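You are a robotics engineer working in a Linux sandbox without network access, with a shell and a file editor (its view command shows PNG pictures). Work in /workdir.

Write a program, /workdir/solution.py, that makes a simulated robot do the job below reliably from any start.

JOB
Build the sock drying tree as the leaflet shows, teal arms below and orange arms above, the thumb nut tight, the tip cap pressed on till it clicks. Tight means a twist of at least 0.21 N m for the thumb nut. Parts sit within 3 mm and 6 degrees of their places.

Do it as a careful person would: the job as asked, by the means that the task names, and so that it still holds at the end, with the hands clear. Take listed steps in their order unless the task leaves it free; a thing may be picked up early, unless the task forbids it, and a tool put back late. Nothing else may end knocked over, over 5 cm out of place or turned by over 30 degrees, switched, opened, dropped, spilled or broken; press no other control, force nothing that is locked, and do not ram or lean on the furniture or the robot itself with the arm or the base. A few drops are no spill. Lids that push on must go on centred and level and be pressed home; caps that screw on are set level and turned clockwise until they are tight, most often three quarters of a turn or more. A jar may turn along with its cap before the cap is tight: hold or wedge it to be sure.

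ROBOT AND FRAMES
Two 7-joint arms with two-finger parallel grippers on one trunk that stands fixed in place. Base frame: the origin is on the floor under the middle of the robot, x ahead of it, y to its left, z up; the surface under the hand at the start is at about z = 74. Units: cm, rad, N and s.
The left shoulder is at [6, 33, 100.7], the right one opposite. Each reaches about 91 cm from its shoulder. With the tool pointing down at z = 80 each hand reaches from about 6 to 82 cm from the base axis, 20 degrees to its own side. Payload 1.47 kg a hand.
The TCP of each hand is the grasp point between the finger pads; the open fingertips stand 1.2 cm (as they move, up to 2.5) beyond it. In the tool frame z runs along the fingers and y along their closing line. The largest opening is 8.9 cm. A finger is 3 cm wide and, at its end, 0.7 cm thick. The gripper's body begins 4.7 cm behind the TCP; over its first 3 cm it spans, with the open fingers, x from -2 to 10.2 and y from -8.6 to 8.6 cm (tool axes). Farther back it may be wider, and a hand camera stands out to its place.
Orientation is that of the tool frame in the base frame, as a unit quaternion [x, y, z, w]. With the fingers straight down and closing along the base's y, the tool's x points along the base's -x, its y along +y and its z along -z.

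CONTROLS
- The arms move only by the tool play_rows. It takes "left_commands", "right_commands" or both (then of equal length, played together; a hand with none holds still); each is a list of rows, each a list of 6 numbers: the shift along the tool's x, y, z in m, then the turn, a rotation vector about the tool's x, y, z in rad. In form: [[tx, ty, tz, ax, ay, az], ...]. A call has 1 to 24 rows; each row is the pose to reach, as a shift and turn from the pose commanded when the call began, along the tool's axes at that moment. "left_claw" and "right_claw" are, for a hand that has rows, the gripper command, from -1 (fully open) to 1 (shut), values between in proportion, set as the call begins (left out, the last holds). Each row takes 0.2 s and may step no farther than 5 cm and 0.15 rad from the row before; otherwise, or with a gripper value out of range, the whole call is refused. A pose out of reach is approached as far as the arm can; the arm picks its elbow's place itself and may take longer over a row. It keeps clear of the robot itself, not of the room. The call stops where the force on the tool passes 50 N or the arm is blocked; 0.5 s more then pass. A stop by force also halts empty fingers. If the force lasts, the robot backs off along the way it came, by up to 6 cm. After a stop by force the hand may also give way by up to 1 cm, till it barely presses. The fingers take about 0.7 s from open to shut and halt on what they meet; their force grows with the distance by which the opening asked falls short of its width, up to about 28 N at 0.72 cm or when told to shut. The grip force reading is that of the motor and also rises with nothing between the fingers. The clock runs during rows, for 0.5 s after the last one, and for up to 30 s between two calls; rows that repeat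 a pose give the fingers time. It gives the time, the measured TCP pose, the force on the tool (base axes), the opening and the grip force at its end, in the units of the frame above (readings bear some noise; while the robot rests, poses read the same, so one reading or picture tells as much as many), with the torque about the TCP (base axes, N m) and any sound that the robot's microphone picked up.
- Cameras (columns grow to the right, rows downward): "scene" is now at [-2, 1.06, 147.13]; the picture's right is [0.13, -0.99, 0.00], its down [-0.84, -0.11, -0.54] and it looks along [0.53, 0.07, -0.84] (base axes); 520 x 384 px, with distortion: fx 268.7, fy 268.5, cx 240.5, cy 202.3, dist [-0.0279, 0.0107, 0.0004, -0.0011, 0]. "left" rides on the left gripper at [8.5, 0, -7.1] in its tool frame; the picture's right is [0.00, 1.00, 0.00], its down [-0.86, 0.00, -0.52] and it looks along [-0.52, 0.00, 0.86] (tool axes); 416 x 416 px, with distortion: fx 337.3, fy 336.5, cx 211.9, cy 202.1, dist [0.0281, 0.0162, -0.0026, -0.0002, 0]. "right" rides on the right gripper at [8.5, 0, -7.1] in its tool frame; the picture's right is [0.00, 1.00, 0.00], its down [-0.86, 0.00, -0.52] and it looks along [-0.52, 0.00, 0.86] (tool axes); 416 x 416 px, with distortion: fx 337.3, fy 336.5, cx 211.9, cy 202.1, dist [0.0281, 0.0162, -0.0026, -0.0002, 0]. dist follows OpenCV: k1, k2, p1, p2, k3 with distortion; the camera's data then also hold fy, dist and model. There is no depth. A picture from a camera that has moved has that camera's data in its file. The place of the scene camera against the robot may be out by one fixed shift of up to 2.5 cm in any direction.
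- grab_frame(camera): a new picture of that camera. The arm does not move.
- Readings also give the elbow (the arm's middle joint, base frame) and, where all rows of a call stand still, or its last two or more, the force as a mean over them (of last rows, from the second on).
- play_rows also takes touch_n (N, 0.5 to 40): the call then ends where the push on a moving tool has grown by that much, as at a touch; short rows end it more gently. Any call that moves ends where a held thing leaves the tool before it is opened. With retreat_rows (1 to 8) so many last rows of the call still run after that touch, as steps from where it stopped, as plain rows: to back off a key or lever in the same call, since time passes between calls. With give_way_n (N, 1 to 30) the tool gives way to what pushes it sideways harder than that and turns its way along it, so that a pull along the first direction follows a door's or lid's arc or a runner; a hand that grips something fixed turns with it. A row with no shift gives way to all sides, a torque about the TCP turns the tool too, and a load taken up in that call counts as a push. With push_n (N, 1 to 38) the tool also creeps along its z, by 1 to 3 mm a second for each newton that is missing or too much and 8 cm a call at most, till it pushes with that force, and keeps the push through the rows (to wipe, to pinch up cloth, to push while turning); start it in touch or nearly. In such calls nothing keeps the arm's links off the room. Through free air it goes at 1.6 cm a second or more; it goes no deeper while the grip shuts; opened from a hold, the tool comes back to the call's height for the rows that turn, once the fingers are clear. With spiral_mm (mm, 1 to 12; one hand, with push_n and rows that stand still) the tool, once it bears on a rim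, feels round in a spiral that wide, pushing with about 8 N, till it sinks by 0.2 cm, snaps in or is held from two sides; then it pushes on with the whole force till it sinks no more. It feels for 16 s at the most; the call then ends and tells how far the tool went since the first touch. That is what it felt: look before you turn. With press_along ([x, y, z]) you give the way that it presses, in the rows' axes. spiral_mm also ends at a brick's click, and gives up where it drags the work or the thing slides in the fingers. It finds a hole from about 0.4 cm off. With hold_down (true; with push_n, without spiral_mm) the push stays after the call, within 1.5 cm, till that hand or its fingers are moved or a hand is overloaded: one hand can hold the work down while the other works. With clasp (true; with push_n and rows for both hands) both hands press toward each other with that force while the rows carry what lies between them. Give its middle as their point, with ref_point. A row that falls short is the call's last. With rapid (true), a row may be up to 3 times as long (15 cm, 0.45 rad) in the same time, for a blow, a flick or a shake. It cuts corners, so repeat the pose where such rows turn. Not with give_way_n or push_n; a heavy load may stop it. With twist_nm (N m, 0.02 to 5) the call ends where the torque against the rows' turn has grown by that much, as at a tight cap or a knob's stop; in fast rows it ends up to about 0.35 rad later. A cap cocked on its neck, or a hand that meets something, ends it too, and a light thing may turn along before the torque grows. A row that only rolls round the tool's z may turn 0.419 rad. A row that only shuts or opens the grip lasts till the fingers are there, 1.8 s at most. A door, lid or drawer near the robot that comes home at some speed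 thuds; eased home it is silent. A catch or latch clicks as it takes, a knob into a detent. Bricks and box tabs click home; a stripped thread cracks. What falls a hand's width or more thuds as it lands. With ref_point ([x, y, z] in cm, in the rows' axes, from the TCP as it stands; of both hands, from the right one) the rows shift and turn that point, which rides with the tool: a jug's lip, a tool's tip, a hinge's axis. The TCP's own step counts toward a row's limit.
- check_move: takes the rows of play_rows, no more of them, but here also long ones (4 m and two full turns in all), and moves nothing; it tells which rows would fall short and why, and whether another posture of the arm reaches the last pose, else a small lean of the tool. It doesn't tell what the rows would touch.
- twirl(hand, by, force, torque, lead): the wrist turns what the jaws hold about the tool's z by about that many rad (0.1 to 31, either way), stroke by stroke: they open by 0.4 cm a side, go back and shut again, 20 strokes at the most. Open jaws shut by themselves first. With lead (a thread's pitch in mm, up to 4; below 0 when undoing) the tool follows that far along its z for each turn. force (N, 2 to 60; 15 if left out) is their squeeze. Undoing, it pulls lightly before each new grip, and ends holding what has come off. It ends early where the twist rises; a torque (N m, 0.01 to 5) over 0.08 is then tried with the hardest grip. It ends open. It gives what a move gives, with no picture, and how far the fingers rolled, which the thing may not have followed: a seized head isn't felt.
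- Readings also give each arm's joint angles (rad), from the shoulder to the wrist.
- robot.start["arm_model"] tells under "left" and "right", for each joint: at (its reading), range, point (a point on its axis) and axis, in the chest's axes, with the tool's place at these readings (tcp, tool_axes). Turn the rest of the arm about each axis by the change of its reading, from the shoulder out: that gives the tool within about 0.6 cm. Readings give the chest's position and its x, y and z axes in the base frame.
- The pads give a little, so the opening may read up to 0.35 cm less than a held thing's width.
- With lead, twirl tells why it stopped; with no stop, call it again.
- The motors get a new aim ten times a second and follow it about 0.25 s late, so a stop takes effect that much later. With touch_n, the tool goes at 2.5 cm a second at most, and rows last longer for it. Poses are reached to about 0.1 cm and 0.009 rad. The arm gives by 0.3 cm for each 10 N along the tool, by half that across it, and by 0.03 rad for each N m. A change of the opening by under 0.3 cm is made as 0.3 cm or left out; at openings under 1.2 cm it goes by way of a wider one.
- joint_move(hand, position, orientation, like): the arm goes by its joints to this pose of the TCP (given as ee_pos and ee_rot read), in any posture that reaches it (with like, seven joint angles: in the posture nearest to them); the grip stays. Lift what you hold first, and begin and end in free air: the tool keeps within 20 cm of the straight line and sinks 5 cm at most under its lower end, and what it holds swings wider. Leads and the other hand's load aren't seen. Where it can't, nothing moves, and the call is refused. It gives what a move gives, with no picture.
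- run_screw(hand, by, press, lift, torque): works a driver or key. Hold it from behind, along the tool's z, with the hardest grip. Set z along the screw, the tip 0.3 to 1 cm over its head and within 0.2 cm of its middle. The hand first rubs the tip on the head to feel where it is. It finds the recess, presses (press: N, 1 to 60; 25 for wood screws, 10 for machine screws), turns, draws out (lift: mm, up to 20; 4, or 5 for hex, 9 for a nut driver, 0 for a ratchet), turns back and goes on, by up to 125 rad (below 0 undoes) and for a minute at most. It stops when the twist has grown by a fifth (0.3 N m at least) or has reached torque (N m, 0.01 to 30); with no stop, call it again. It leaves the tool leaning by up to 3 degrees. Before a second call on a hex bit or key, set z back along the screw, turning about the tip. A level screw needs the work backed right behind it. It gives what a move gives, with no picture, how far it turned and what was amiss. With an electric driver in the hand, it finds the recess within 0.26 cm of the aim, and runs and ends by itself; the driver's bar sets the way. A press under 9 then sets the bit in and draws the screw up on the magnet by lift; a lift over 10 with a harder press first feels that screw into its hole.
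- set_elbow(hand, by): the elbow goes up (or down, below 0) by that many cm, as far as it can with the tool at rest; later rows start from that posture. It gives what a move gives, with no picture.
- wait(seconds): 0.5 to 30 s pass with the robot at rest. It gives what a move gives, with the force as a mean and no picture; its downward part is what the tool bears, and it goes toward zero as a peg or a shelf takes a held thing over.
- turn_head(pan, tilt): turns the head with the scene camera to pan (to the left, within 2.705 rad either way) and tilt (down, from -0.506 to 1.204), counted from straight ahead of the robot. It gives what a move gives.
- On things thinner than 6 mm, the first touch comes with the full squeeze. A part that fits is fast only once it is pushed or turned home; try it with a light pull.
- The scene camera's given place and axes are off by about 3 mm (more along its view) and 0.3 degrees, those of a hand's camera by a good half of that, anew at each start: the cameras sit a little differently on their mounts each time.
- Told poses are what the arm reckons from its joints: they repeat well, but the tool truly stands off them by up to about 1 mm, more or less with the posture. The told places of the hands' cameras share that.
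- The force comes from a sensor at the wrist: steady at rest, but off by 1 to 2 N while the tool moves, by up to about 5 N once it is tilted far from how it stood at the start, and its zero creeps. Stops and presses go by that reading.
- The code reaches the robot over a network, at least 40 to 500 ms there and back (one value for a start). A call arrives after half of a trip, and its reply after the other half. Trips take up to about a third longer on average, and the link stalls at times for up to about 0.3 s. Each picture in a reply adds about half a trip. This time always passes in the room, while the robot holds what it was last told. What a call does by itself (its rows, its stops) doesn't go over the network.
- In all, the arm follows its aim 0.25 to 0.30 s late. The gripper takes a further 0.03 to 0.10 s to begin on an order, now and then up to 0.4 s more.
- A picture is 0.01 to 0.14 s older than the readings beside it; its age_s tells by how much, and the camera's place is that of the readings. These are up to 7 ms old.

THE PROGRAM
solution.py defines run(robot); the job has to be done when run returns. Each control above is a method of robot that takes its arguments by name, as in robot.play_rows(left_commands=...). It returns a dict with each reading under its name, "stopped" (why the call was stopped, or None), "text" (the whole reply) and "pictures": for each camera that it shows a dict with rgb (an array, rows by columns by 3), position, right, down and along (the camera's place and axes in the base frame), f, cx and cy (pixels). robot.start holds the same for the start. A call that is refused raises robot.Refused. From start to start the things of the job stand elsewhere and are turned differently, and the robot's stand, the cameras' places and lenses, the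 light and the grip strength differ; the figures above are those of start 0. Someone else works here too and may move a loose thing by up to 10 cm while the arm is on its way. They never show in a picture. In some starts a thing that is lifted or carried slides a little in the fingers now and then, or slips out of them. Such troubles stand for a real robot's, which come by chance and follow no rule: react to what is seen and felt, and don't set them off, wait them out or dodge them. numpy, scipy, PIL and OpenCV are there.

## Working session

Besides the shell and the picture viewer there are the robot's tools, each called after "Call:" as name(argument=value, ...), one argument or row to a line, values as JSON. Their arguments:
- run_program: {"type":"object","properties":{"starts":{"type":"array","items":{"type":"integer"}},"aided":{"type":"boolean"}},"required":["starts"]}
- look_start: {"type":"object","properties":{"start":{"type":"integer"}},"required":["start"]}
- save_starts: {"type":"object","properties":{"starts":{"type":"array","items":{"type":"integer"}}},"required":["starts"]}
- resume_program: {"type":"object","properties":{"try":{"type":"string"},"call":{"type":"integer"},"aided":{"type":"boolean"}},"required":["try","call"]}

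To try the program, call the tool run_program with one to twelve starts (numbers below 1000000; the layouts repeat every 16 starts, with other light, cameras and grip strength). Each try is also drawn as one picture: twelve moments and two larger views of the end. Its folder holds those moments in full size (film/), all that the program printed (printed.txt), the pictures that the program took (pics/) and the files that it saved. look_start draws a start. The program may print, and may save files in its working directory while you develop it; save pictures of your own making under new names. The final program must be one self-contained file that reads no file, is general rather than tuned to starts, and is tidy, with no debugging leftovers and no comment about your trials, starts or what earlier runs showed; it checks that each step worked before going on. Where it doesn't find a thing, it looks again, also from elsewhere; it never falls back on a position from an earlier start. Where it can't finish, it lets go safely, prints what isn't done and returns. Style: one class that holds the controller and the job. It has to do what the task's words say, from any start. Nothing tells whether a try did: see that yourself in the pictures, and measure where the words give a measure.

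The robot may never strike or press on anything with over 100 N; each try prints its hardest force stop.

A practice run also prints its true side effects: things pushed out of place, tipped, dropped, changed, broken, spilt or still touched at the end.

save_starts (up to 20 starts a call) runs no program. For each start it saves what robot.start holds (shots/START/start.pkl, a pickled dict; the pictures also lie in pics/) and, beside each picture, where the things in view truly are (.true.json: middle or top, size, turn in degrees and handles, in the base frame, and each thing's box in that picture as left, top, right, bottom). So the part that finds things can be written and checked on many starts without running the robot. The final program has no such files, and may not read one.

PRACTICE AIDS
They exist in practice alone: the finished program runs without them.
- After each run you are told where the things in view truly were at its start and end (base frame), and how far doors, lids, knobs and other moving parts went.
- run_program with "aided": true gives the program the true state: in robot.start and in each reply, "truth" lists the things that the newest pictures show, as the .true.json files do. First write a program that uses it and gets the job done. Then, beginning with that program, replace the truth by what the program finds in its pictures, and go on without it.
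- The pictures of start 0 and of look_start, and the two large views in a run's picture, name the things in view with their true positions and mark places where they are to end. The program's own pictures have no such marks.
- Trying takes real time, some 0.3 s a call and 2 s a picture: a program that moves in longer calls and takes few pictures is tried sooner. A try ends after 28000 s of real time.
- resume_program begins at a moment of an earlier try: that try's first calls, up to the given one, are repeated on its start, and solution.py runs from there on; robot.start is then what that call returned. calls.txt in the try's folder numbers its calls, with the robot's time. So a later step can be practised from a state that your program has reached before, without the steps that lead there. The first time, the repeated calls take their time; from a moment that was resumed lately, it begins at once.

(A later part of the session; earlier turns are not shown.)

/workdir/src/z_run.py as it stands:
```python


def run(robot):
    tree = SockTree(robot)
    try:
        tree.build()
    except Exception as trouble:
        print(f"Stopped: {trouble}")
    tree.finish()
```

Call:
run_program(
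  starts=[67,74,65,75,76,77,81,83,86,87,88,92],
  aided=true,
)

```text
start 67: the program ran to its end; ended at 1779 s after 908 calls; force stops 0; side effects: none; picture: runs/036_start67/film.png
truly, at the start (base frame, cm): long spacer middle [61.1, 5.4, 77.7], turned -167.0 degrees; teal hub middle [35.3, 45.1, 76.0], turned 27.0 degrees; teal clip arm middle [32.3, 33.3, 77.5], turned 90.0 degrees; teal clip arm middle [36.8, 33.3, 77.5], turned 90.0 degrees; teal clip arm middle [51.5, 48.0, 76.6], turned 107.0 degrees; teal clip arm middle [45.8, 33.3, 77.5], turned 90.0 degrees; lock disc middle [54.3, 32.7, 76.3], turned -90.0 degrees; short spacer middle [51.8, -7.3, 77.7], turned 126.0 degrees; orange hub middle [54.0, -29.1, 76.0], turned -111.0 degrees; orange clip arm middle [35.0, -26.2, 76.9], turned 41.0 degrees; orange clip arm middle [34.1, -18.6, 76.9], turned -177.0 degrees; orange clip arm middle [47.1, -22.3, 76.9], turned 0.0 degrees; orange clip arm middle [45.8, -15.3, 77.5], turned -90.0 degrees; lock disc middle [54.3, -16.3, 76.3], turned -90.0 degrees; thumb nut middle [42.8, -3.3, 75.9], turned 171.0 degrees; yellow tip cap middle [30.9, 13.0, 76.2], turned 49.0 degrees
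truly, at the end (base frame, cm): long spacer middle [44.9, 8.2, 81.9], turned -37.0 degrees; teal hub middle [44.8, 8.1, 86.5], turned -89.0 degrees; teal clip arm middle [36.7, 8.0, 86.4], turned -179.0 degrees; teal clip arm middle [44.7, 16.2, 86.4], turned 91.0 degrees; teal clip arm middle [44.9, 0.1, 86.4], turned -89.0 degrees; lock disc middle [44.8, 8.1, 88.5], turned 15.0 degrees; short spacer middle [44.7, 8.2, 91.3], turned 89.0 degrees; orange hub middle [44.8, 8.2, 94.6], turned -89.0 degrees; orange clip arm middle [40.1, 3.5, 94.5], turned -136.0 degrees; orange clip arm middle [49.5, 3.6, 94.5], turned -44.0 degrees; orange clip arm middle [40.0, 12.7, 94.5], turned 136.0 degrees; orange clip arm middle [49.3, 12.9, 94.5], turned 46.0 degrees; lock disc middle [44.8, 8.2, 96.6], turned -120.0 degrees; thumb nut middle [44.8, 8.2, 97.6], turned 26.0 degrees; yellow tip cap middle [44.8, 8.2, 99.7], turned 78.0 degrees
   slow travel False 23 [ 40. -42. 112.]
 2910/330 unstick hand=right joints=[0.9 0.15 -0.23 1.13 0.04 1.87 -0.81] at=[42.23 -2.12 121.61]
The tree is built.
 real 2913 cpu 330 twist 0.30

start 74: the program ran to its end; ended at 1728 s after 935 calls; force stops 0; side effects: none; picture: runs/036_start74/film.png
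truly, at the start (base frame, cm): long spacer middle [55.4, 20.9, 77.7], turned 79.0 degrees; teal hub middle [38.8, 41.3, 76.0], turned 80.0 degrees; teal clip arm middle [27.3, 28.3, 77.5], turned 90.0 degrees; teal clip arm middle [31.8, 28.3, 77.5], turned 90.0 degrees; teal clip arm middle [52.2, 39.3, 76.9], turned 99.0 degrees; teal clip arm middle [40.8, 28.3, 77.5], turned 90.0 degrees; lock disc middle [49.3, 27.7, 76.3], turned -90.0 degrees; short spacer middle [57.0, -2.0, 75.4], turned 88.0 degrees; orange hub middle [45.0, -37.5, 75.6], turned 171.0 degrees; orange clip arm middle [36.5, -19.8, 77.5], turned -96.0 degrees; orange clip arm middle [56.5, -28.8, 75.7], turned -106.0 degrees; orange clip arm middle [36.0, -35.3, 76.8], turned -130.0 degrees; orange clip arm middle [27.3, -21.2, 77.5], turned 93.0 degrees; lock disc middle [49.3, -21.3, 76.3], turned -90.0 degrees; thumb nut middle [23.0, 0.0, 75.4], turned 146.0 degrees; yellow tip cap middle [28.4, 10.5, 76.2], turned -122.0 degrees
truly, at the end (base frame, cm): long spacer middle [39.8, 3.3, 81.9], turned 177.0 degrees; teal hub middle [39.8, 3.2, 86.5], turned -90.0 degrees; teal clip arm middle [47.8, 3.1, 86.4], turned 0.0 degrees; teal clip arm middle [39.8, 11.3, 86.5], turned 90.0 degrees; teal clip arm middle [39.8, -4.9, 86.4], turned -90.0 degrees; teal clip arm middle [31.7, 3.2, 86.4], turned -179.0 degrees; lock disc middle [39.8, 3.3, 96.6], turned -100.0 degrees; short spacer middle [39.8, 3.2, 91.3], turned 134.0 degrees; orange hub middle [39.8, 3.2, 94.6], turned -180.0 degrees; orange clip arm middle [44.5, 7.8, 94.5], turned 44.0 degrees; orange clip arm middle [35.1, -1.4, 94.5], turned -135.0 degrees; orange clip arm middle [44.4, -1.5, 94.5], turned -45.0 degrees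; orange clip arm middle [35.2, 7.9, 94.5], turned 134.0 degrees; lock disc middle [39.7, 3.3, 88.5], turned 33.0 degrees; thumb nut middle [39.8, 3.2, 97.6], turned -121.0 degrees; yellow tip cap middle [39.8, 3.2, 99.7], turned 132.0 degrees
The tree is built.
 real 2415 cpu 259 twist 0.28

start 65: the program ran to its end; ended at 1716 s after 786 calls; force stops 0; side effects: none; picture: runs/036_start65/film.png
truly, at the start (base frame, cm): long spacer middle [57.7, 17.5, 75.4], turned 91.0 degrees; teal hub middle [53.4, 49.2, 75.5], turned 172.0 degrees; teal clip arm middle [27.3, 33.3, 77.5], turned 90.0 degrees; teal clip arm middle [31.8, 33.3, 77.5], turned 90.0 degrees; teal clip arm middle [36.3, 33.3, 77.5], turned 90.0 degrees; teal clip arm middle [44.3, 37.7, 76.9], turned 91.0 degrees; lock disc middle [49.3, 32.7, 76.3], turned -90.0 degrees; short spacer middle [46.0, -5.6, 77.7], turned 6.0 degrees; orange hub middle [30.7, -25.8, 76.0], turned -24.0 degrees; orange clip arm middle [27.3, -15.3, 77.5], turned -90.0 degrees; orange clip arm middle [38.5, -16.1, 76.9], turned -26.0 degrees; orange clip arm middle [48.8, -34.4, 75.7], turned 59.0 degrees; orange clip arm middle [48.3, -24.4, 76.9], turned 137.0 degrees; lock disc middle [49.3, -16.3, 76.3], turned -90.0 degrees; thumb nut middle [30.9, -6.3, 75.9], turned 50.0 degrees; yellow tip cap middle [40.0, -8.3, 76.2], turned 135.0 degrees
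truly, at the end (base frame, cm): long spacer middle [39.9, 8.3, 81.9], turned 104.0 degrees; teal hub middle [39.8, 8.2, 86.5], turned 89.0 degrees; teal clip arm middle [31.8, 8.3, 86.4], turned 179.0 degrees; teal clip arm middle [39.9, 16.3, 86.4], turned 89.0 degrees; teal clip arm middle [47.9, 8.2, 86.4], turned -1.0 degrees; teal clip arm middle [39.8, 0.1, 86.4], turned -91.0 degrees; lock disc middle [39.8, 8.1, 88.5], turned 15.0 degrees; short spacer middle [39.8, 8.3, 91.3], turned -178.0 degrees; orange hub middle [39.8, 8.2, 94.6], turned 90.0 degrees; orange clip arm middle [44.5, 3.6, 94.5], turned -45.0 degrees; orange clip arm middle [35.2, 3.6, 94.5], turned -135.0 degrees; orange clip arm middle [44.5, 12.9, 94.5], turned 45.0 degrees; orange clip arm middle [35.2, 12.9, 94.5], turned 135.0 degrees; lock disc middle [39.8, 8.2, 96.6], turned -24.0 degrees; thumb nut middle [39.8, 8.2, 97.6], turned -94.0 degrees; yellow tip cap middle [39.8, 8.2, 99.7], turned 67.0 degrees
The tree is built.
 real 2464 cpu 248 twist 0.30

start 75: the program ran to its end; ended at 1484 s after 724 calls; force stops 0; side effects: none; picture: runs/036_start75/film.png
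truly, at the start (base frame, cm): long spacer middle [62.2, 20.0, 78.9], turned -2.0 degrees; teal hub middle [64.7, 44.2, 75.7], turned 24.0 degrees; teal clip arm middle [37.3, 33.3, 77.5], turned 90.0 degrees; teal clip arm middle [59.0, 51.2, 75.7], turned -10.0 degrees; teal clip arm middle [43.0, 46.1, 76.9], turned -161.0 degrees; teal clip arm middle [50.8, 33.3, 77.5], turned 90.0 degrees; lock disc middle [59.3, 32.7, 76.3], turned -90.0 degrees; short spacer middle [67.1, -5.3, 75.4], turned -90.0 degrees; orange hub middle [64.2, -26.4, 75.9], turned 12.0 degrees; orange clip arm middle [57.1, -33.2, 75.7], turned 164.0 degrees; orange clip arm middle [41.8, -15.3, 77.5], turned -90.0 degrees; orange clip arm middle [46.3, -15.3, 77.5], turned -90.0 degrees; orange clip arm middle [45.5, -23.4, 76.9], turned 14.0 degrees; lock disc middle [59.3, -16.3, 76.3], turned -90.0 degrees; thumb nut middle [37.5, -5.8, 75.9], turned 2.0 degrees; yellow tip cap middle [35.3, 9.6, 76.2], turned 80.0 degrees
truly, at the end (base frame, cm): long spacer middle [49.7, 8.2, 81.9], turned 117.0 degrees; teal hub middle [49.8, 8.2, 86.5], turned -1.0 degrees; teal clip arm middle [49.9, 16.3, 86.4], turned 89.0 degrees; teal clip arm middle [49.7, 0.2, 86.4], turned -91.0 degrees; teal clip arm middle [41.7, 8.4, 86.4], turned 179.0 degrees; teal clip arm middle [57.9, 8.1, 86.4], turned -1.0 degrees; lock disc middle [49.7, 8.2, 88.5], turned 12.0 degrees; short spacer middle [49.8, 8.2, 91.3], turned 178.0 degrees; orange hub middle [49.8, 8.2, 94.6], turned 90.0 degrees; orange clip arm middle [45.2, 12.9, 94.5], turned 134.0 degrees; orange clip arm middle [54.4, 3.5, 94.5], turned -46.0 degrees; orange clip arm middle [45.1, 3.6, 94.5], turned -135.0 degrees; orange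 clip arm middle [54.5, 12.8, 94.5], turned 44.0 degrees; lock disc middle [49.8, 8.1, 96.6], turned -116.0 degrees; thumb nut middle [49.7, 8.2, 97.6], turned 59.0 degrees; yellow tip cap middle [49.8, 8.2, 99.7], turned 33.0 degrees
The tree is built.
 real 2122 cpu 210 twist 0.29

start 76: the program ran to its end; ended at 1742 s after 890 calls; force stops 0; side effects: none; picture: runs/036_start76/film.png
truly, at the start (base frame, cm): long spacer middle [60.7, 22.3, 77.7], turned -52.0 degrees; teal hub middle [60.6, 47.3, 75.5], turned 26.0 degrees; teal clip arm middle [31.3, 38.3, 77.5], turned -87.0 degrees; teal clip arm middle [36.8, 33.3, 77.5], turned 90.0 degrees; teal clip arm middle [41.3, 33.3, 77.5], turned 90.0 degrees; teal clip arm middle [46.0, 43.4, 76.9], turned -164.0 degrees; lock disc middle [54.3, 32.7, 76.3], turned -90.0 degrees; short spacer middle [57.5, -5.9, 77.7], turned 103.0 degrees; orange hub middle [44.9, -28.2, 76.0], turned -130.0 degrees; orange clip arm middle [36.6, -28.4, 76.9], turned 107.0 degrees; orange clip arm middle [31.7, -22.7, 77.3], turned -90.0 degrees; orange clip arm middle [48.0, -18.4, 75.7], turned -90.0 degrees; orange clip arm middle [62.0, -25.5, 75.7], turned -41.0 degrees; lock disc middle [54.3, -16.3, 76.3], turned -90.0 degrees; thumb nut middle [47.5, -7.0, 75.9], turned -60.0 degrees; yellow tip cap middle [39.6, -5.3, 76.2], turned 161.0 degrees
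truly, at the end (base frame, cm): long spacer middle [44.8, 8.3, 81.9], turned 45.0 degrees; teal hub middle [44.8, 8.2, 86.5], turned 0.0 degrees; teal clip arm middle [36.7, 8.2, 86.4], turned -180.0 degrees; teal clip arm middle [44.7, 16.3, 86.4], turned 90.0 degrees; teal clip arm middle [52.8, 8.3, 86.4], turned 0.0 degrees; teal clip arm middle [44.7, 0.1, 86.5], turned -90.0 degrees; lock disc middle [44.8, 8.2, 96.6], turned 171.0 degrees; short spacer middle [44.8, 8.3, 91.3], turned 61.0 degrees; orange hub middle [44.8, 8.3, 94.6], turned -90.0 degrees; orange clip arm middle [49.4, 3.7, 94.5], turned -45.0 degrees; orange clip arm middle [40.1, 3.7, 94.5], turned -135.0 degrees; orange clip arm middle [40.1, 12.9, 94.5], turned 135.0 degrees; orange clip arm middle [49.4, 12.9, 94.5], turned 45.0 degrees; lock disc middle [44.8, 8.2, 88.5], turned -106.0 degrees; thumb nut middle [44.8, 8.3, 97.6], turned -46.0 degrees; yellow tip cap middle [44.8, 8.3, 99.7], turned 107.0 degrees
The tree is built.
 real 2629 cpu 385 twist 0.28

start 77: the program ran to its end; ended at 1646 s after 852 calls; force stops 0; side effects: none; picture: runs/036_start77/film.png
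truly, at the start (base frame, cm): long spacer middle [57.6, 4.6, 75.4], turned 91.0 degrees; teal hub middle [51.2, 33.1, 75.7], turned 129.0 degrees; teal clip arm middle [27.3, 18.3, 77.5], turned 90.0 degrees; teal clip arm middle [31.8, 18.3, 77.5], turned 90.0 degrees; teal clip arm middle [38.0, 27.9, 77.3], turned 89.0 degrees; teal clip arm middle [40.8, 18.3, 77.5], turned 90.0 degrees; lock disc middle [49.3, 17.7, 76.3], turned -90.0 degrees; short spacer middle [57.8, -4.0, 75.4], turned -94.0 degrees; orange hub middle [56.8, -42.3, 75.4], turned 100.0 degrees; orange clip arm middle [45.4, -48.7, 75.7], turned -133.0 degrees; orange clip arm middle [27.0, -30.3, 77.5], turned -67.0 degrees; orange clip arm middle [31.5, -38.2, 76.9], turned -176.0 degrees; orange clip arm middle [40.3, -35.1, 77.5], turned 102.0 degrees; lock disc middle [49.3, -31.3, 76.3], turned -90.0 degrees; thumb nut middle [39.6, -19.2, 75.9], turned 65.0 degrees; yellow tip cap middle [44.7, -22.6, 76.2], turned -178.0 degrees
truly, at the end (base frame, cm): long spacer middle [39.8, -6.7, 81.9], turned -104.0 degrees; teal hub middle [39.8, -6.7, 86.5], turned 180.0 degrees; teal clip arm middle [31.7, -6.7, 86.4], turned -180.0 degrees; teal clip arm middle [39.8, 1.4, 86.4], turned 90.0 degrees; teal clip arm middle [39.8, -14.8, 86.4], turned -90.0 degrees; teal clip arm middle [47.9, -6.8, 86.4], turned -1.0 degrees; lock disc middle [39.8, -6.7, 96.6], turned -175.0 degrees; short spacer middle [39.8, -6.8, 91.3], turned -1.0 degrees; orange hub middle [39.7, -6.8, 94.6], turned -180.0 degrees; orange clip arm middle [44.4, -2.1, 94.5], turned 45.0 degrees; orange clip arm middle [44.4, -11.4, 94.5], turned -45.0 degrees; orange clip arm middle [35.2, -2.1, 94.5], turned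 134.0 degrees; orange clip arm middle [35.1, -11.4, 94.5], turned -136.0 degrees; lock disc middle [39.7, -6.8, 88.5], turned 89.0 degrees; thumb nut middle [39.8, -6.7, 97.6], turned 120.0 degrees; yellow tip cap middle [39.8, -6.7, 99.7], turned -42.0 degrees
The tree is built.
 real 2400 cpu 266 twist 0.33

start 81: the program ran to its end; ended at 1709 s after 909 calls; force stops 0; side effects: none; picture: runs/036_start81/film.png
truly, at the start (base frame, cm): long spacer middle [57.7, 17.5, 75.4], turned 91.0 degrees; teal hub middle [53.4, 49.2, 75.5], turned 172.0 degrees; teal clip arm middle [27.3, 33.3, 77.5], turned 90.0 degrees; teal clip arm middle [31.8, 33.3, 77.5], turned 90.0 degrees; teal clip arm middle [36.3, 33.3, 77.5], turned 90.0 degrees; teal clip arm middle [44.3, 37.7, 76.9], turned 91.0 degrees; lock disc middle [49.3, 32.7, 76.3], turned -90.0 degrees; short spacer middle [46.0, -5.6, 77.7], turned 6.0 degrees; orange hub middle [30.7, -25.8, 76.0], turned -24.0 degrees; orange clip arm middle [27.3, -15.3, 77.5], turned -90.0 degrees; orange clip arm middle [38.5, -16.1, 76.9], turned -26.0 degrees; orange clip arm middle [48.8, -34.4, 75.7], turned 59.0 degrees; orange clip arm middle [48.3, -24.4, 76.9], turned 137.0 degrees; lock disc middle [49.3, -16.3, 76.3], turned -90.0 degrees; thumb nut middle [30.9, -6.3, 75.9], turned 50.0 degrees; yellow tip cap middle [40.0, -8.3, 76.2], turned 135.0 degrees
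truly, at the end (base frame, cm): long spacer middle [39.8, 8.3, 81.9], turned 106.0 degrees; teal hub middle [39.8, 8.3, 86.5], turned -179.0 degrees; teal clip arm middle [31.7, 8.1, 86.4], turned -179.0 degrees; teal clip arm middle [39.7, 16.4, 86.4], turned 91.0 degrees; teal clip arm middle [47.9, 8.3, 86.4], turned 0.0 degrees; teal clip arm middle [39.7, 0.2, 86.4], turned -91.0 degrees; lock disc middle [39.8, 8.3, 96.6], turned -96.0 degrees; short spacer middle [39.8, 8.3, 91.3], turned 88.0 degrees; orange hub middle [39.8, 8.2, 94.6], turned 90.0 degrees; orange clip arm middle [44.4, 3.5, 94.5], turned -45.0 degrees; orange clip arm middle [44.5, 12.8, 94.5], turned 44.0 degrees; orange clip arm middle [35.1, 12.9, 94.5], turned 135.0 degrees; orange clip arm middle [35.1, 3.6, 94.5], turned -135.0 degrees; lock disc middle [39.9, 8.3, 88.5], turned 58.0 degrees; thumb nut middle [39.8, 8.3, 97.6], turned 103.0 degrees; yellow tip cap middle [45.7, -0.2, 76.2], turned -86.0 degrees
Not done: tip cap
^^^^^^^^^^
  File "solution.py", line 2050, in add
    p=SockTree.add(s,name); show(s,p); print(f'== {len(s.fitted())} t={s.reply["t"]} calls={s.robot.k}')
  File "solution.py", line 1957, in add
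    raise RuntimeError(f"the {name} could not be fitted")
RuntimeError: the tip cap could not be fitted
 real 2443 cpu 362 twist 0.29

start 83: the program ran to its end; ended at 1989 s after 845 calls; force stops 0; side effects: none; picture: runs/036_start83/film.png
truly, at the start (base frame, cm): long spacer middle [61.1, 5.4, 77.7], turned -167.0 degrees; teal hub middle [35.3, 45.1, 76.0], turned 27.0 degrees; teal clip arm middle [32.3, 33.3, 77.5], turned 90.0 degrees; teal clip arm middle [36.8, 33.3, 77.5], turned 90.0 degrees; teal clip arm middle [51.5, 48.0, 76.6], turned 107.0 degrees; teal clip arm middle [45.8, 33.3, 77.5], turned 90.0 degrees; lock disc middle [54.3, 32.7, 76.3], turned -90.0 degrees; short spacer middle [51.8, -7.3, 77.7], turned 126.0 degrees; orange hub middle [54.0, -29.1, 76.0], turned -111.0 degrees; orange clip arm middle [35.0, -26.2, 76.9], turned 41.0 degrees; orange clip arm middle [34.1, -18.6, 76.9], turned -177.0 degrees; orange clip arm middle [47.1, -22.3, 76.9], turned 0.0 degrees; orange clip arm middle [45.8, -15.3, 77.5], turned -90.0 degrees; lock disc middle [54.3, -16.3, 76.3], turned -90.0 degrees; thumb nut middle [42.8, -3.3, 75.9], turned 171.0 degrees; yellow tip cap middle [30.9, 13.0, 76.2], turned 49.0 degrees
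truly, at the end (base frame, cm): long spacer middle [44.9, 8.2, 81.9], turned -40.0 degrees; teal hub middle [44.9, 8.2, 86.5], turned 90.0 degrees; teal clip arm middle [36.8, 8.3, 86.4], turned 179.0 degrees; teal clip arm middle [44.9, 16.3, 86.4], turned 90.0 degrees; teal clip arm middle [44.9, 0.2, 86.4], turned -90.0 degrees; teal clip arm middle [52.9, 8.3, 86.4], turned 1.0 degrees; lock disc middle [44.9, 8.2, 96.6], turned -96.0 degrees; short spacer middle [44.9, 8.3, 91.3], turned 111.0 degrees; orange hub middle [44.9, 8.3, 94.6], turned -90.0 degrees; orange clip arm middle [40.2, 12.9, 94.5], turned 135.0 degrees; orange clip arm middle [40.3, 3.6, 94.5], turned -135.0 degrees; orange clip arm middle [49.5, 3.7, 94.5], turned -45.0 degrees; orange clip arm middle [49.5, 12.9, 94.5], turned 46.0 degrees; lock disc middle [44.9, 8.3, 88.5], turned -123.0 degrees; thumb nut middle [44.9, 8.3, 97.6], turned 7.0 degrees; yellow tip cap middle [44.9, 8.3, 99.7], turned 91.0 degrees
   slow travel True 8 [ 40. -42. 112.]
The tree is built.
 real 3268 cpu 703 twist 0.31

start 86: the program ran to its end; ended at 1844 s after 811 calls; force stops 0; side effects: none; picture: runs/036_start86/film.png
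truly, at the start (base frame, cm): long spacer middle [53.4, 20.9, 78.9], turned 151.0 degrees; teal hub middle [49.6, 40.0, 76.0], turned -93.0 degrees; teal clip arm middle [26.7, 34.0, 77.6], turned -80.0 degrees; teal clip arm middle [37.7, 37.8, 76.9], turned -179.0 degrees; teal clip arm middle [36.3, 28.3, 77.5], turned 90.0 degrees; teal clip arm middle [40.8, 28.3, 77.5], turned 90.0 degrees; lock disc middle [49.3, 27.7, 76.3], turned -90.0 degrees; short spacer middle [58.2, 0.3, 75.4], turned 96.0 degrees; orange hub middle [54.8, -35.6, 75.7], turned -124.0 degrees; orange clip arm middle [27.3, -20.4, 77.5], turned -90.0 degrees; orange clip arm middle [31.8, -20.4, 77.5], turned -90.0 degrees; orange clip arm middle [27.6, -31.1, 76.9], turned -150.0 degrees; orange clip arm middle [44.6, -18.5, 76.9], turned -90.0 degrees; lock disc middle [49.3, -21.3, 76.3], turned -90.0 degrees; thumb nut middle [26.8, 8.4, 75.9], turned 153.0 degrees; yellow tip cap middle [21.5, 22.2, 75.0], turned -107.0 degrees
truly, at the end (base frame, cm): long spacer middle [39.8, 3.2, 81.9], turned -102.0 degrees; teal hub middle [39.8, 3.2, 86.5], turned 0.0 degrees; teal clip arm middle [31.7, 3.2, 86.4], turned -180.0 degrees; teal clip arm middle [39.8, -4.8, 86.4], turned -90.0 degrees; teal clip arm middle [39.8, 11.3, 86.4], turned 90.0 degrees; lock disc middle [39.8, 3.2, 88.5], turned -1.0 degrees; short spacer middle [39.9, 3.2, 91.3], turned -91.0 degrees; orange hub middle [39.8, 3.2, 94.6], turned -90.0 degrees; orange clip arm middle [35.1, 7.9, 94.5], turned 135.0 degrees; orange clip arm middle [44.5, -1.4, 94.5], turned -45.0 degrees; orange clip arm middle [44.5, 7.9, 94.5], turned 45.0 degrees; orange clip arm middle [35.2, -1.5, 94.5], turned -135.0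 degrees; lock disc middle [39.8, 3.2, 96.6], turned -24.0 degrees; thumb nut middle [39.8, 3.2, 97.6], turned 26.0 degrees; yellow tip cap middle [39.8, 3.2, 99.7], turned 147.0 degrees
The tree is built.
 real 2604 cpu 296 twist 0.31

start 87: the program ran to its end; ended at 1765 s after 811 calls; force stops 0; side effects: none; picture: runs/036_start87/film.png
truly, at the start (base frame, cm): long spacer middle [60.6, 29.0, 77.7], turned -81.0 degrees; teal hub middle [50.5, 49.5, 75.5], turned 93.0 degrees; teal clip arm middle [62.1, 44.0, 75.1], turned 48.0 degrees; teal clip arm middle [36.8, 33.3, 77.5], turned 90.0 degrees; teal clip arm middle [41.3, 33.3, 77.5], turned 90.0 degrees; teal clip arm middle [45.8, 33.3, 77.5], turned 90.0 degrees; lock disc middle [54.3, 32.7, 76.3], turned -90.0 degrees; short spacer middle [58.2, 5.3, 77.7], turned -159.0 degrees; orange hub middle [61.1, -32.6, 74.8], turned -77.0 degrees; orange clip arm middle [36.7, -17.3, 77.5], turned 70.0 degrees; orange clip arm middle [44.4, -28.8, 76.9], turned 74.0 degrees; orange clip arm middle [60.9, -13.4, 75.7], turned -101.0 degrees; orange clip arm middle [57.4, -25.8, 76.9], turned 180.0 degrees; lock disc middle [54.3, -16.3, 76.3], turned -90.0 degrees; thumb nut middle [28.0, 34.0, 75.5], turned 132.0 degrees; yellow tip cap middle [30.3, 8.9, 76.2], turned -51.0 degrees
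truly, at the end (base frame, cm): long spacer middle [44.9, 8.3, 81.9], turned 17.0 degrees; teal hub middle [44.8, 8.3, 86.5], turned -179.0 degrees; teal clip arm middle [36.8, 8.3, 86.4], turned -179.0 degrees; teal clip arm middle [44.9, 0.3, 86.4], turned -89.0 degrees; teal clip arm middle [44.8, 16.4, 86.4], turned 91.0 degrees; teal clip arm middle [52.9, 8.4, 86.4], turned 1.0 degrees; lock disc middle [44.9, 8.3, 88.5], turned -3.0 degrees; short spacer middle [44.9, 8.3, 91.3], turned 80.0 degrees; orange hub middle [44.9, 8.3, 94.6], turned 90.0 degrees; orange clip arm middle [49.5, 13.0, 94.5], turned 45.0 degrees; orange clip arm middle [40.2, 12.9, 94.5], turned 136.0 degrees; orange clip arm middle [40.3, 3.7, 94.5], turned -134.0 degrees; orange clip arm middle [49.5, 3.6, 94.5], turned -45.0 degrees; lock disc middle [44.9, 8.3, 96.6], turned -26.0 degrees; thumb nut middle [44.9, 8.3, 97.6], turned 21.0 degrees; yellow tip cap middle [44.9, 8.3, 99.7], turned -65.0 degrees
The tree is built.
 real 2570 cpu 289 twist 0.32

start 88: the program ran to its end; ended at 1555 s after 783 calls; force stops 0; side effects: none; picture: runs/036_start88/film.png
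truly, at the start (base frame, cm): long spacer middle [56.0, 19.1, 77.7], turned 140.0 degrees; teal hub middle [49.3, 36.7, 76.0], turned -90.0 degrees; teal clip arm middle [55.8, 30.2, 75.7], turned -102.0 degrees; teal clip arm middle [31.8, 28.3, 77.5], turned 90.0 degrees; teal clip arm middle [37.5, 47.1, 74.5], turned -169.0 degrees; teal clip arm middle [53.6, 45.0, 75.7], turned -162.0 degrees; lock disc middle [49.3, 27.7, 76.3], turned -90.0 degrees; short spacer middle [57.1, -6.4, 75.4], turned 97.0 degrees; orange hub middle [56.2, -33.4, 75.5], turned 119.0 degrees; orange clip arm middle [27.1, -21.5, 77.5], turned 89.0 degrees; orange clip arm middle [31.8, -20.4, 77.5], turned -90.0 degrees; orange clip arm middle [38.7, -33.3, 76.9], turned 157.0 degrees; orange clip arm middle [35.2, -21.8, 77.5], turned 77.0 degrees; lock disc middle [49.3, -21.3, 76.3], turned -90.0 degrees; thumb nut middle [30.3, 18.6, 75.9], turned -17.0 degrees; yellow tip cap middle [24.2, -11.8, 76.2], turned -123.0 degrees
truly, at the end (base frame, cm): long spacer middle [39.8, 3.1, 81.9], turned -125.0 degrees; teal hub middle [39.8, 3.1, 86.5], turned -1.0 degrees; teal clip arm middle [39.6, -4.9, 86.4], turned -91.0 degrees; teal clip arm middle [39.9, 11.2, 86.4], turned 89.0 degrees; teal clip arm middle [47.9, 2.9, 86.4], turned -2.0 degrees; teal clip arm middle [31.7, 3.2, 86.4], turned 180.0 degrees; lock disc middle [39.8, 3.3, 96.6], turned -102.0 degrees; short spacer middle [39.8, 3.1, 91.3], turned 6.0 degrees; orange hub middle [39.8, 3.1, 94.6], turned 179.0 degrees; orange clip arm middle [35.3, 7.9, 94.5], turned 134.0 degrees; orange clip arm middle [35.0, -1.4, 94.5], turned -137.0 degrees; orange clip arm middle [44.6, 7.6, 94.5], turned 43.0 degrees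; orange clip arm middle [44.3, -1.6, 94.5], turned -47.0 degrees; lock disc middle [39.8, 3.1, 88.5], turned 73.0 degrees; thumb nut middle [39.8, 3.2, 97.6], turned -78.0 degrees; yellow tip cap middle [39.8, 3.2, 99.7], turned -109.0 degrees
The tree is built.
 real 2310 cpu 300 twist 0.28

start 92: the program ran to its end; ended at 1761 s after 857 calls; force stops 0; side effects: none; picture: runs/036_start92/film.png
truly, at the start (base frame, cm): long spacer middle [60.7, 22.3, 77.7], turned -52.0 degrees; teal hub middle [60.6, 47.3, 75.5], turned 26.0 degrees; teal clip arm middle [31.3, 38.3, 77.5], turned -87.0 degrees; teal clip arm middle [36.8, 33.3, 77.5], turned 90.0 degrees; teal clip arm middle [41.3, 33.3, 77.5], turned 90.0 degrees; teal clip arm middle [46.0, 43.4, 76.9], turned -164.0 degrees; lock disc middle [54.3, 32.7, 76.3], turned -90.0 degrees; short spacer middle [57.5, -5.9, 77.7], turned 103.0 degrees; orange hub middle [44.9, -28.2, 76.0], turned -130.0 degrees; orange clip arm middle [36.6, -28.4, 76.9], turned 107.0 degrees; orange clip arm middle [31.7, -22.7, 77.3], turned -90.0 degrees; orange clip arm middle [48.0, -18.4, 75.7], turned -90.0 degrees; orange clip arm middle [62.0, -25.5, 75.7], turned -41.0 degrees; lock disc middle [54.3, -16.3, 76.3], turned -90.0 degrees; thumb nut middle [47.5, -7.0, 75.9], turned -60.0 degrees; yellow tip cap middle [39.6, -5.3, 76.2], turned 161.0 degrees
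truly, at the end (base frame, cm): long spacer middle [44.7, 8.2, 81.9], turned 51.0 degrees; teal hub middle [44.8, 8.2, 86.5], turned -1.0 degrees; teal clip arm middle [36.7, 8.3, 86.4], turned 179.0 degrees; teal clip arm middle [44.8, 16.3, 86.4], turned 89.0 degrees; teal clip arm middle [52.8, 8.2, 86.4], turned -1.0 degrees; teal clip arm middle [44.7, 0.2, 86.4], turned -90.0 degrees; lock disc middle [44.8, 8.3, 88.5], turned 15.0 degrees; short spacer middle [44.8, 8.3, 91.3], turned 63.0 degrees; orange hub middle [44.8, 8.3, 94.6], turned 180.0 degrees; orange clip arm middle [49.5, 3.6, 94.5], turned -45.0 degrees; orange clip arm middle [40.1, 3.6, 94.5], turned -135.0 degrees; orange clip arm middle [40.2, 12.9, 94.5], turned 134.0 degrees; orange clip arm middle [49.5, 12.9, 94.5], turned 45.0 degrees; lock disc middle [44.9, 8.3, 96.6], turned -115.0 degrees; thumb nut middle [44.8, 8.3, 97.6], turned -175.0 degrees; yellow tip cap middle [44.8, 8.3, 99.7], turned 101.0 degrees
The tree is built.
 real 2710 cpu 369 twist 0.29
```

```bash
cd /workdir && ls && ls runs | tail -20 && wc -l src/*.py && grep -c LEAN runs/036_*/log.txt
```

```text
ba.py
core.py
crop.py
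data.py
dev.py
e1.py
e2.py
e20.py
e21.py
e3.py
e4.py
e5.py
e6.py
e7.py
ed.py
geo.py
lg.sh
lib0.py
m2.py
m3.py
meas.py
mk.py
mont.py
o1.txt
o2.txt
p1.py
p2.py
p3.py
p4.py
p5.py
p6.py
p7.py
p8.py
pairs.pk
pairs2.pk
pics
proto_base.py
runs
shots
small.pk
solution.py
src
src_bak1
src_bak2
src_bak3
src_bak4
src_bak5
src_bak6
start0
t1.py
t10.py
t11.py
t12.py
t13.py
t14.py
t15.py
t16.py
t17.py
t18.py
t19.py
t2.py
t20.py
t21.py
t22.py
t23.py
t24.py
t25.py
t26.py
t27.py
t28.py
t29.py
t3.py
t30.py
t31.py
t32.py
t33.py
t34.py
t35.py
t36.py
t37.py
t38.py
t39.py
t4.py
t40.py
t41.py
t42.py
t43.py
t44.py
t45.py
t46.py
t47.py
t48.py
t5.py
t6.py
t7.py
t8.py
t9.py
v
vis.py
033_start71
033_start72
033_start73
033_start74
033_start78
033_start79
034_start67
035_start74
036_start65
036_start67
036_start74
036_start75
036_start76
036_start77
036_start81
036_start83
036_start86
036_start87
036_start88
036_start92
   399 src/a_geom.py
   391 src/b_vision.py
   315 src/c_motion.py
   149 src/d_setup.py
   384 src/e_job.py
   371 src/f_build.py
     9 src/z_run.py
  2018 total
runs/036_start65/log.txt:0
runs/036_start67/log.txt:3
runs/036_start74/log.txt:0
runs/036_start75/log.txt:0
runs/036_start76/log.txt:0
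runs/036_start77/log.txt:0
runs/036_start81/log.txt:0
runs/036_start83/log.txt:0
runs/036_start86/log.txt:0
runs/036_start87/log.txt:12
runs/036_start88/log.txt:0
runs/036_start92/log.txt:2
```

```bash
cd /workdir; cat lg.sh; cat mk.py
```

```text
#!/bin/bash
# unusual lines of a run's log
grep -v "^ST\|stand match=0.[6-9]\|stand match=1\|confirm step\|^    \|grip views=. match=0.[6-9]\|grip views=. match=1\| sink got\| touch caught\|stroke left\| arm match=0.[5-9]\| arm match=1\|heard: thud\|twirl why=st rose\|^   [a-z]* [a-z]* .*\] .* [0-9]*$\| push force\|heard: snap\|follow match=0.[6-9]" runs/$1/log.txt | sed 's/why=.*//' | cut -c1-${2:-140}
import sys,glob,ast,re
src=''.join(open(f).read() for f in sorted(glob.glob('/workdir/src/[a-y]_*.py')))
open('/workdir/core.py','w').write(src)
if len(sys.argv)>1:
    out=src+'\n'+open('/workdir/dev.py').read()+'\n'+open(sys.argv[1]).read()
else:
    src=src[:src.index('\n    def note(self')]
    out=''.join(l for l in src.splitlines(True) if not l.strip().startswith('self.note('))+open('/workdir/src/z_run.py').read()
    assert 'note' not in out
    tree=ast.parse(out)
    words=re.findall(r'\w+',out)
    for n in ast.walk(tree):
        if isinstance(n,ast.FunctionDef):
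            if words.count(n.name)<2 and n.name not in('__init__','run'): print('unused function',n.name)
            loads={x.id for x in ast.walk(n) if isinstance(x,ast.Name) and isinstance(x.ctx,ast.Load)}
            for v in ({x.id for x in ast.walk(n) if isinstance(x,ast.Name) and isinstance(x.ctx,ast.Store)}|{a.arg for a in n.args.args})-loads-{'_','self'}: print('unused',v,'in',n.name)
    for n in tree.body:
        if isinstance(n,ast.Assign):
            for x in ast.walk(n.targets[0]):
                if isinstance(x,ast.Name) and words.count(x.id)<2: print('unused const',x.id)
    print(len(out.splitlines()),'lines, longest',max(map(len,out.splitlines())))
open('/workdir/solution.py','w').write(out)
compile(out,'solution.py','exec')
```

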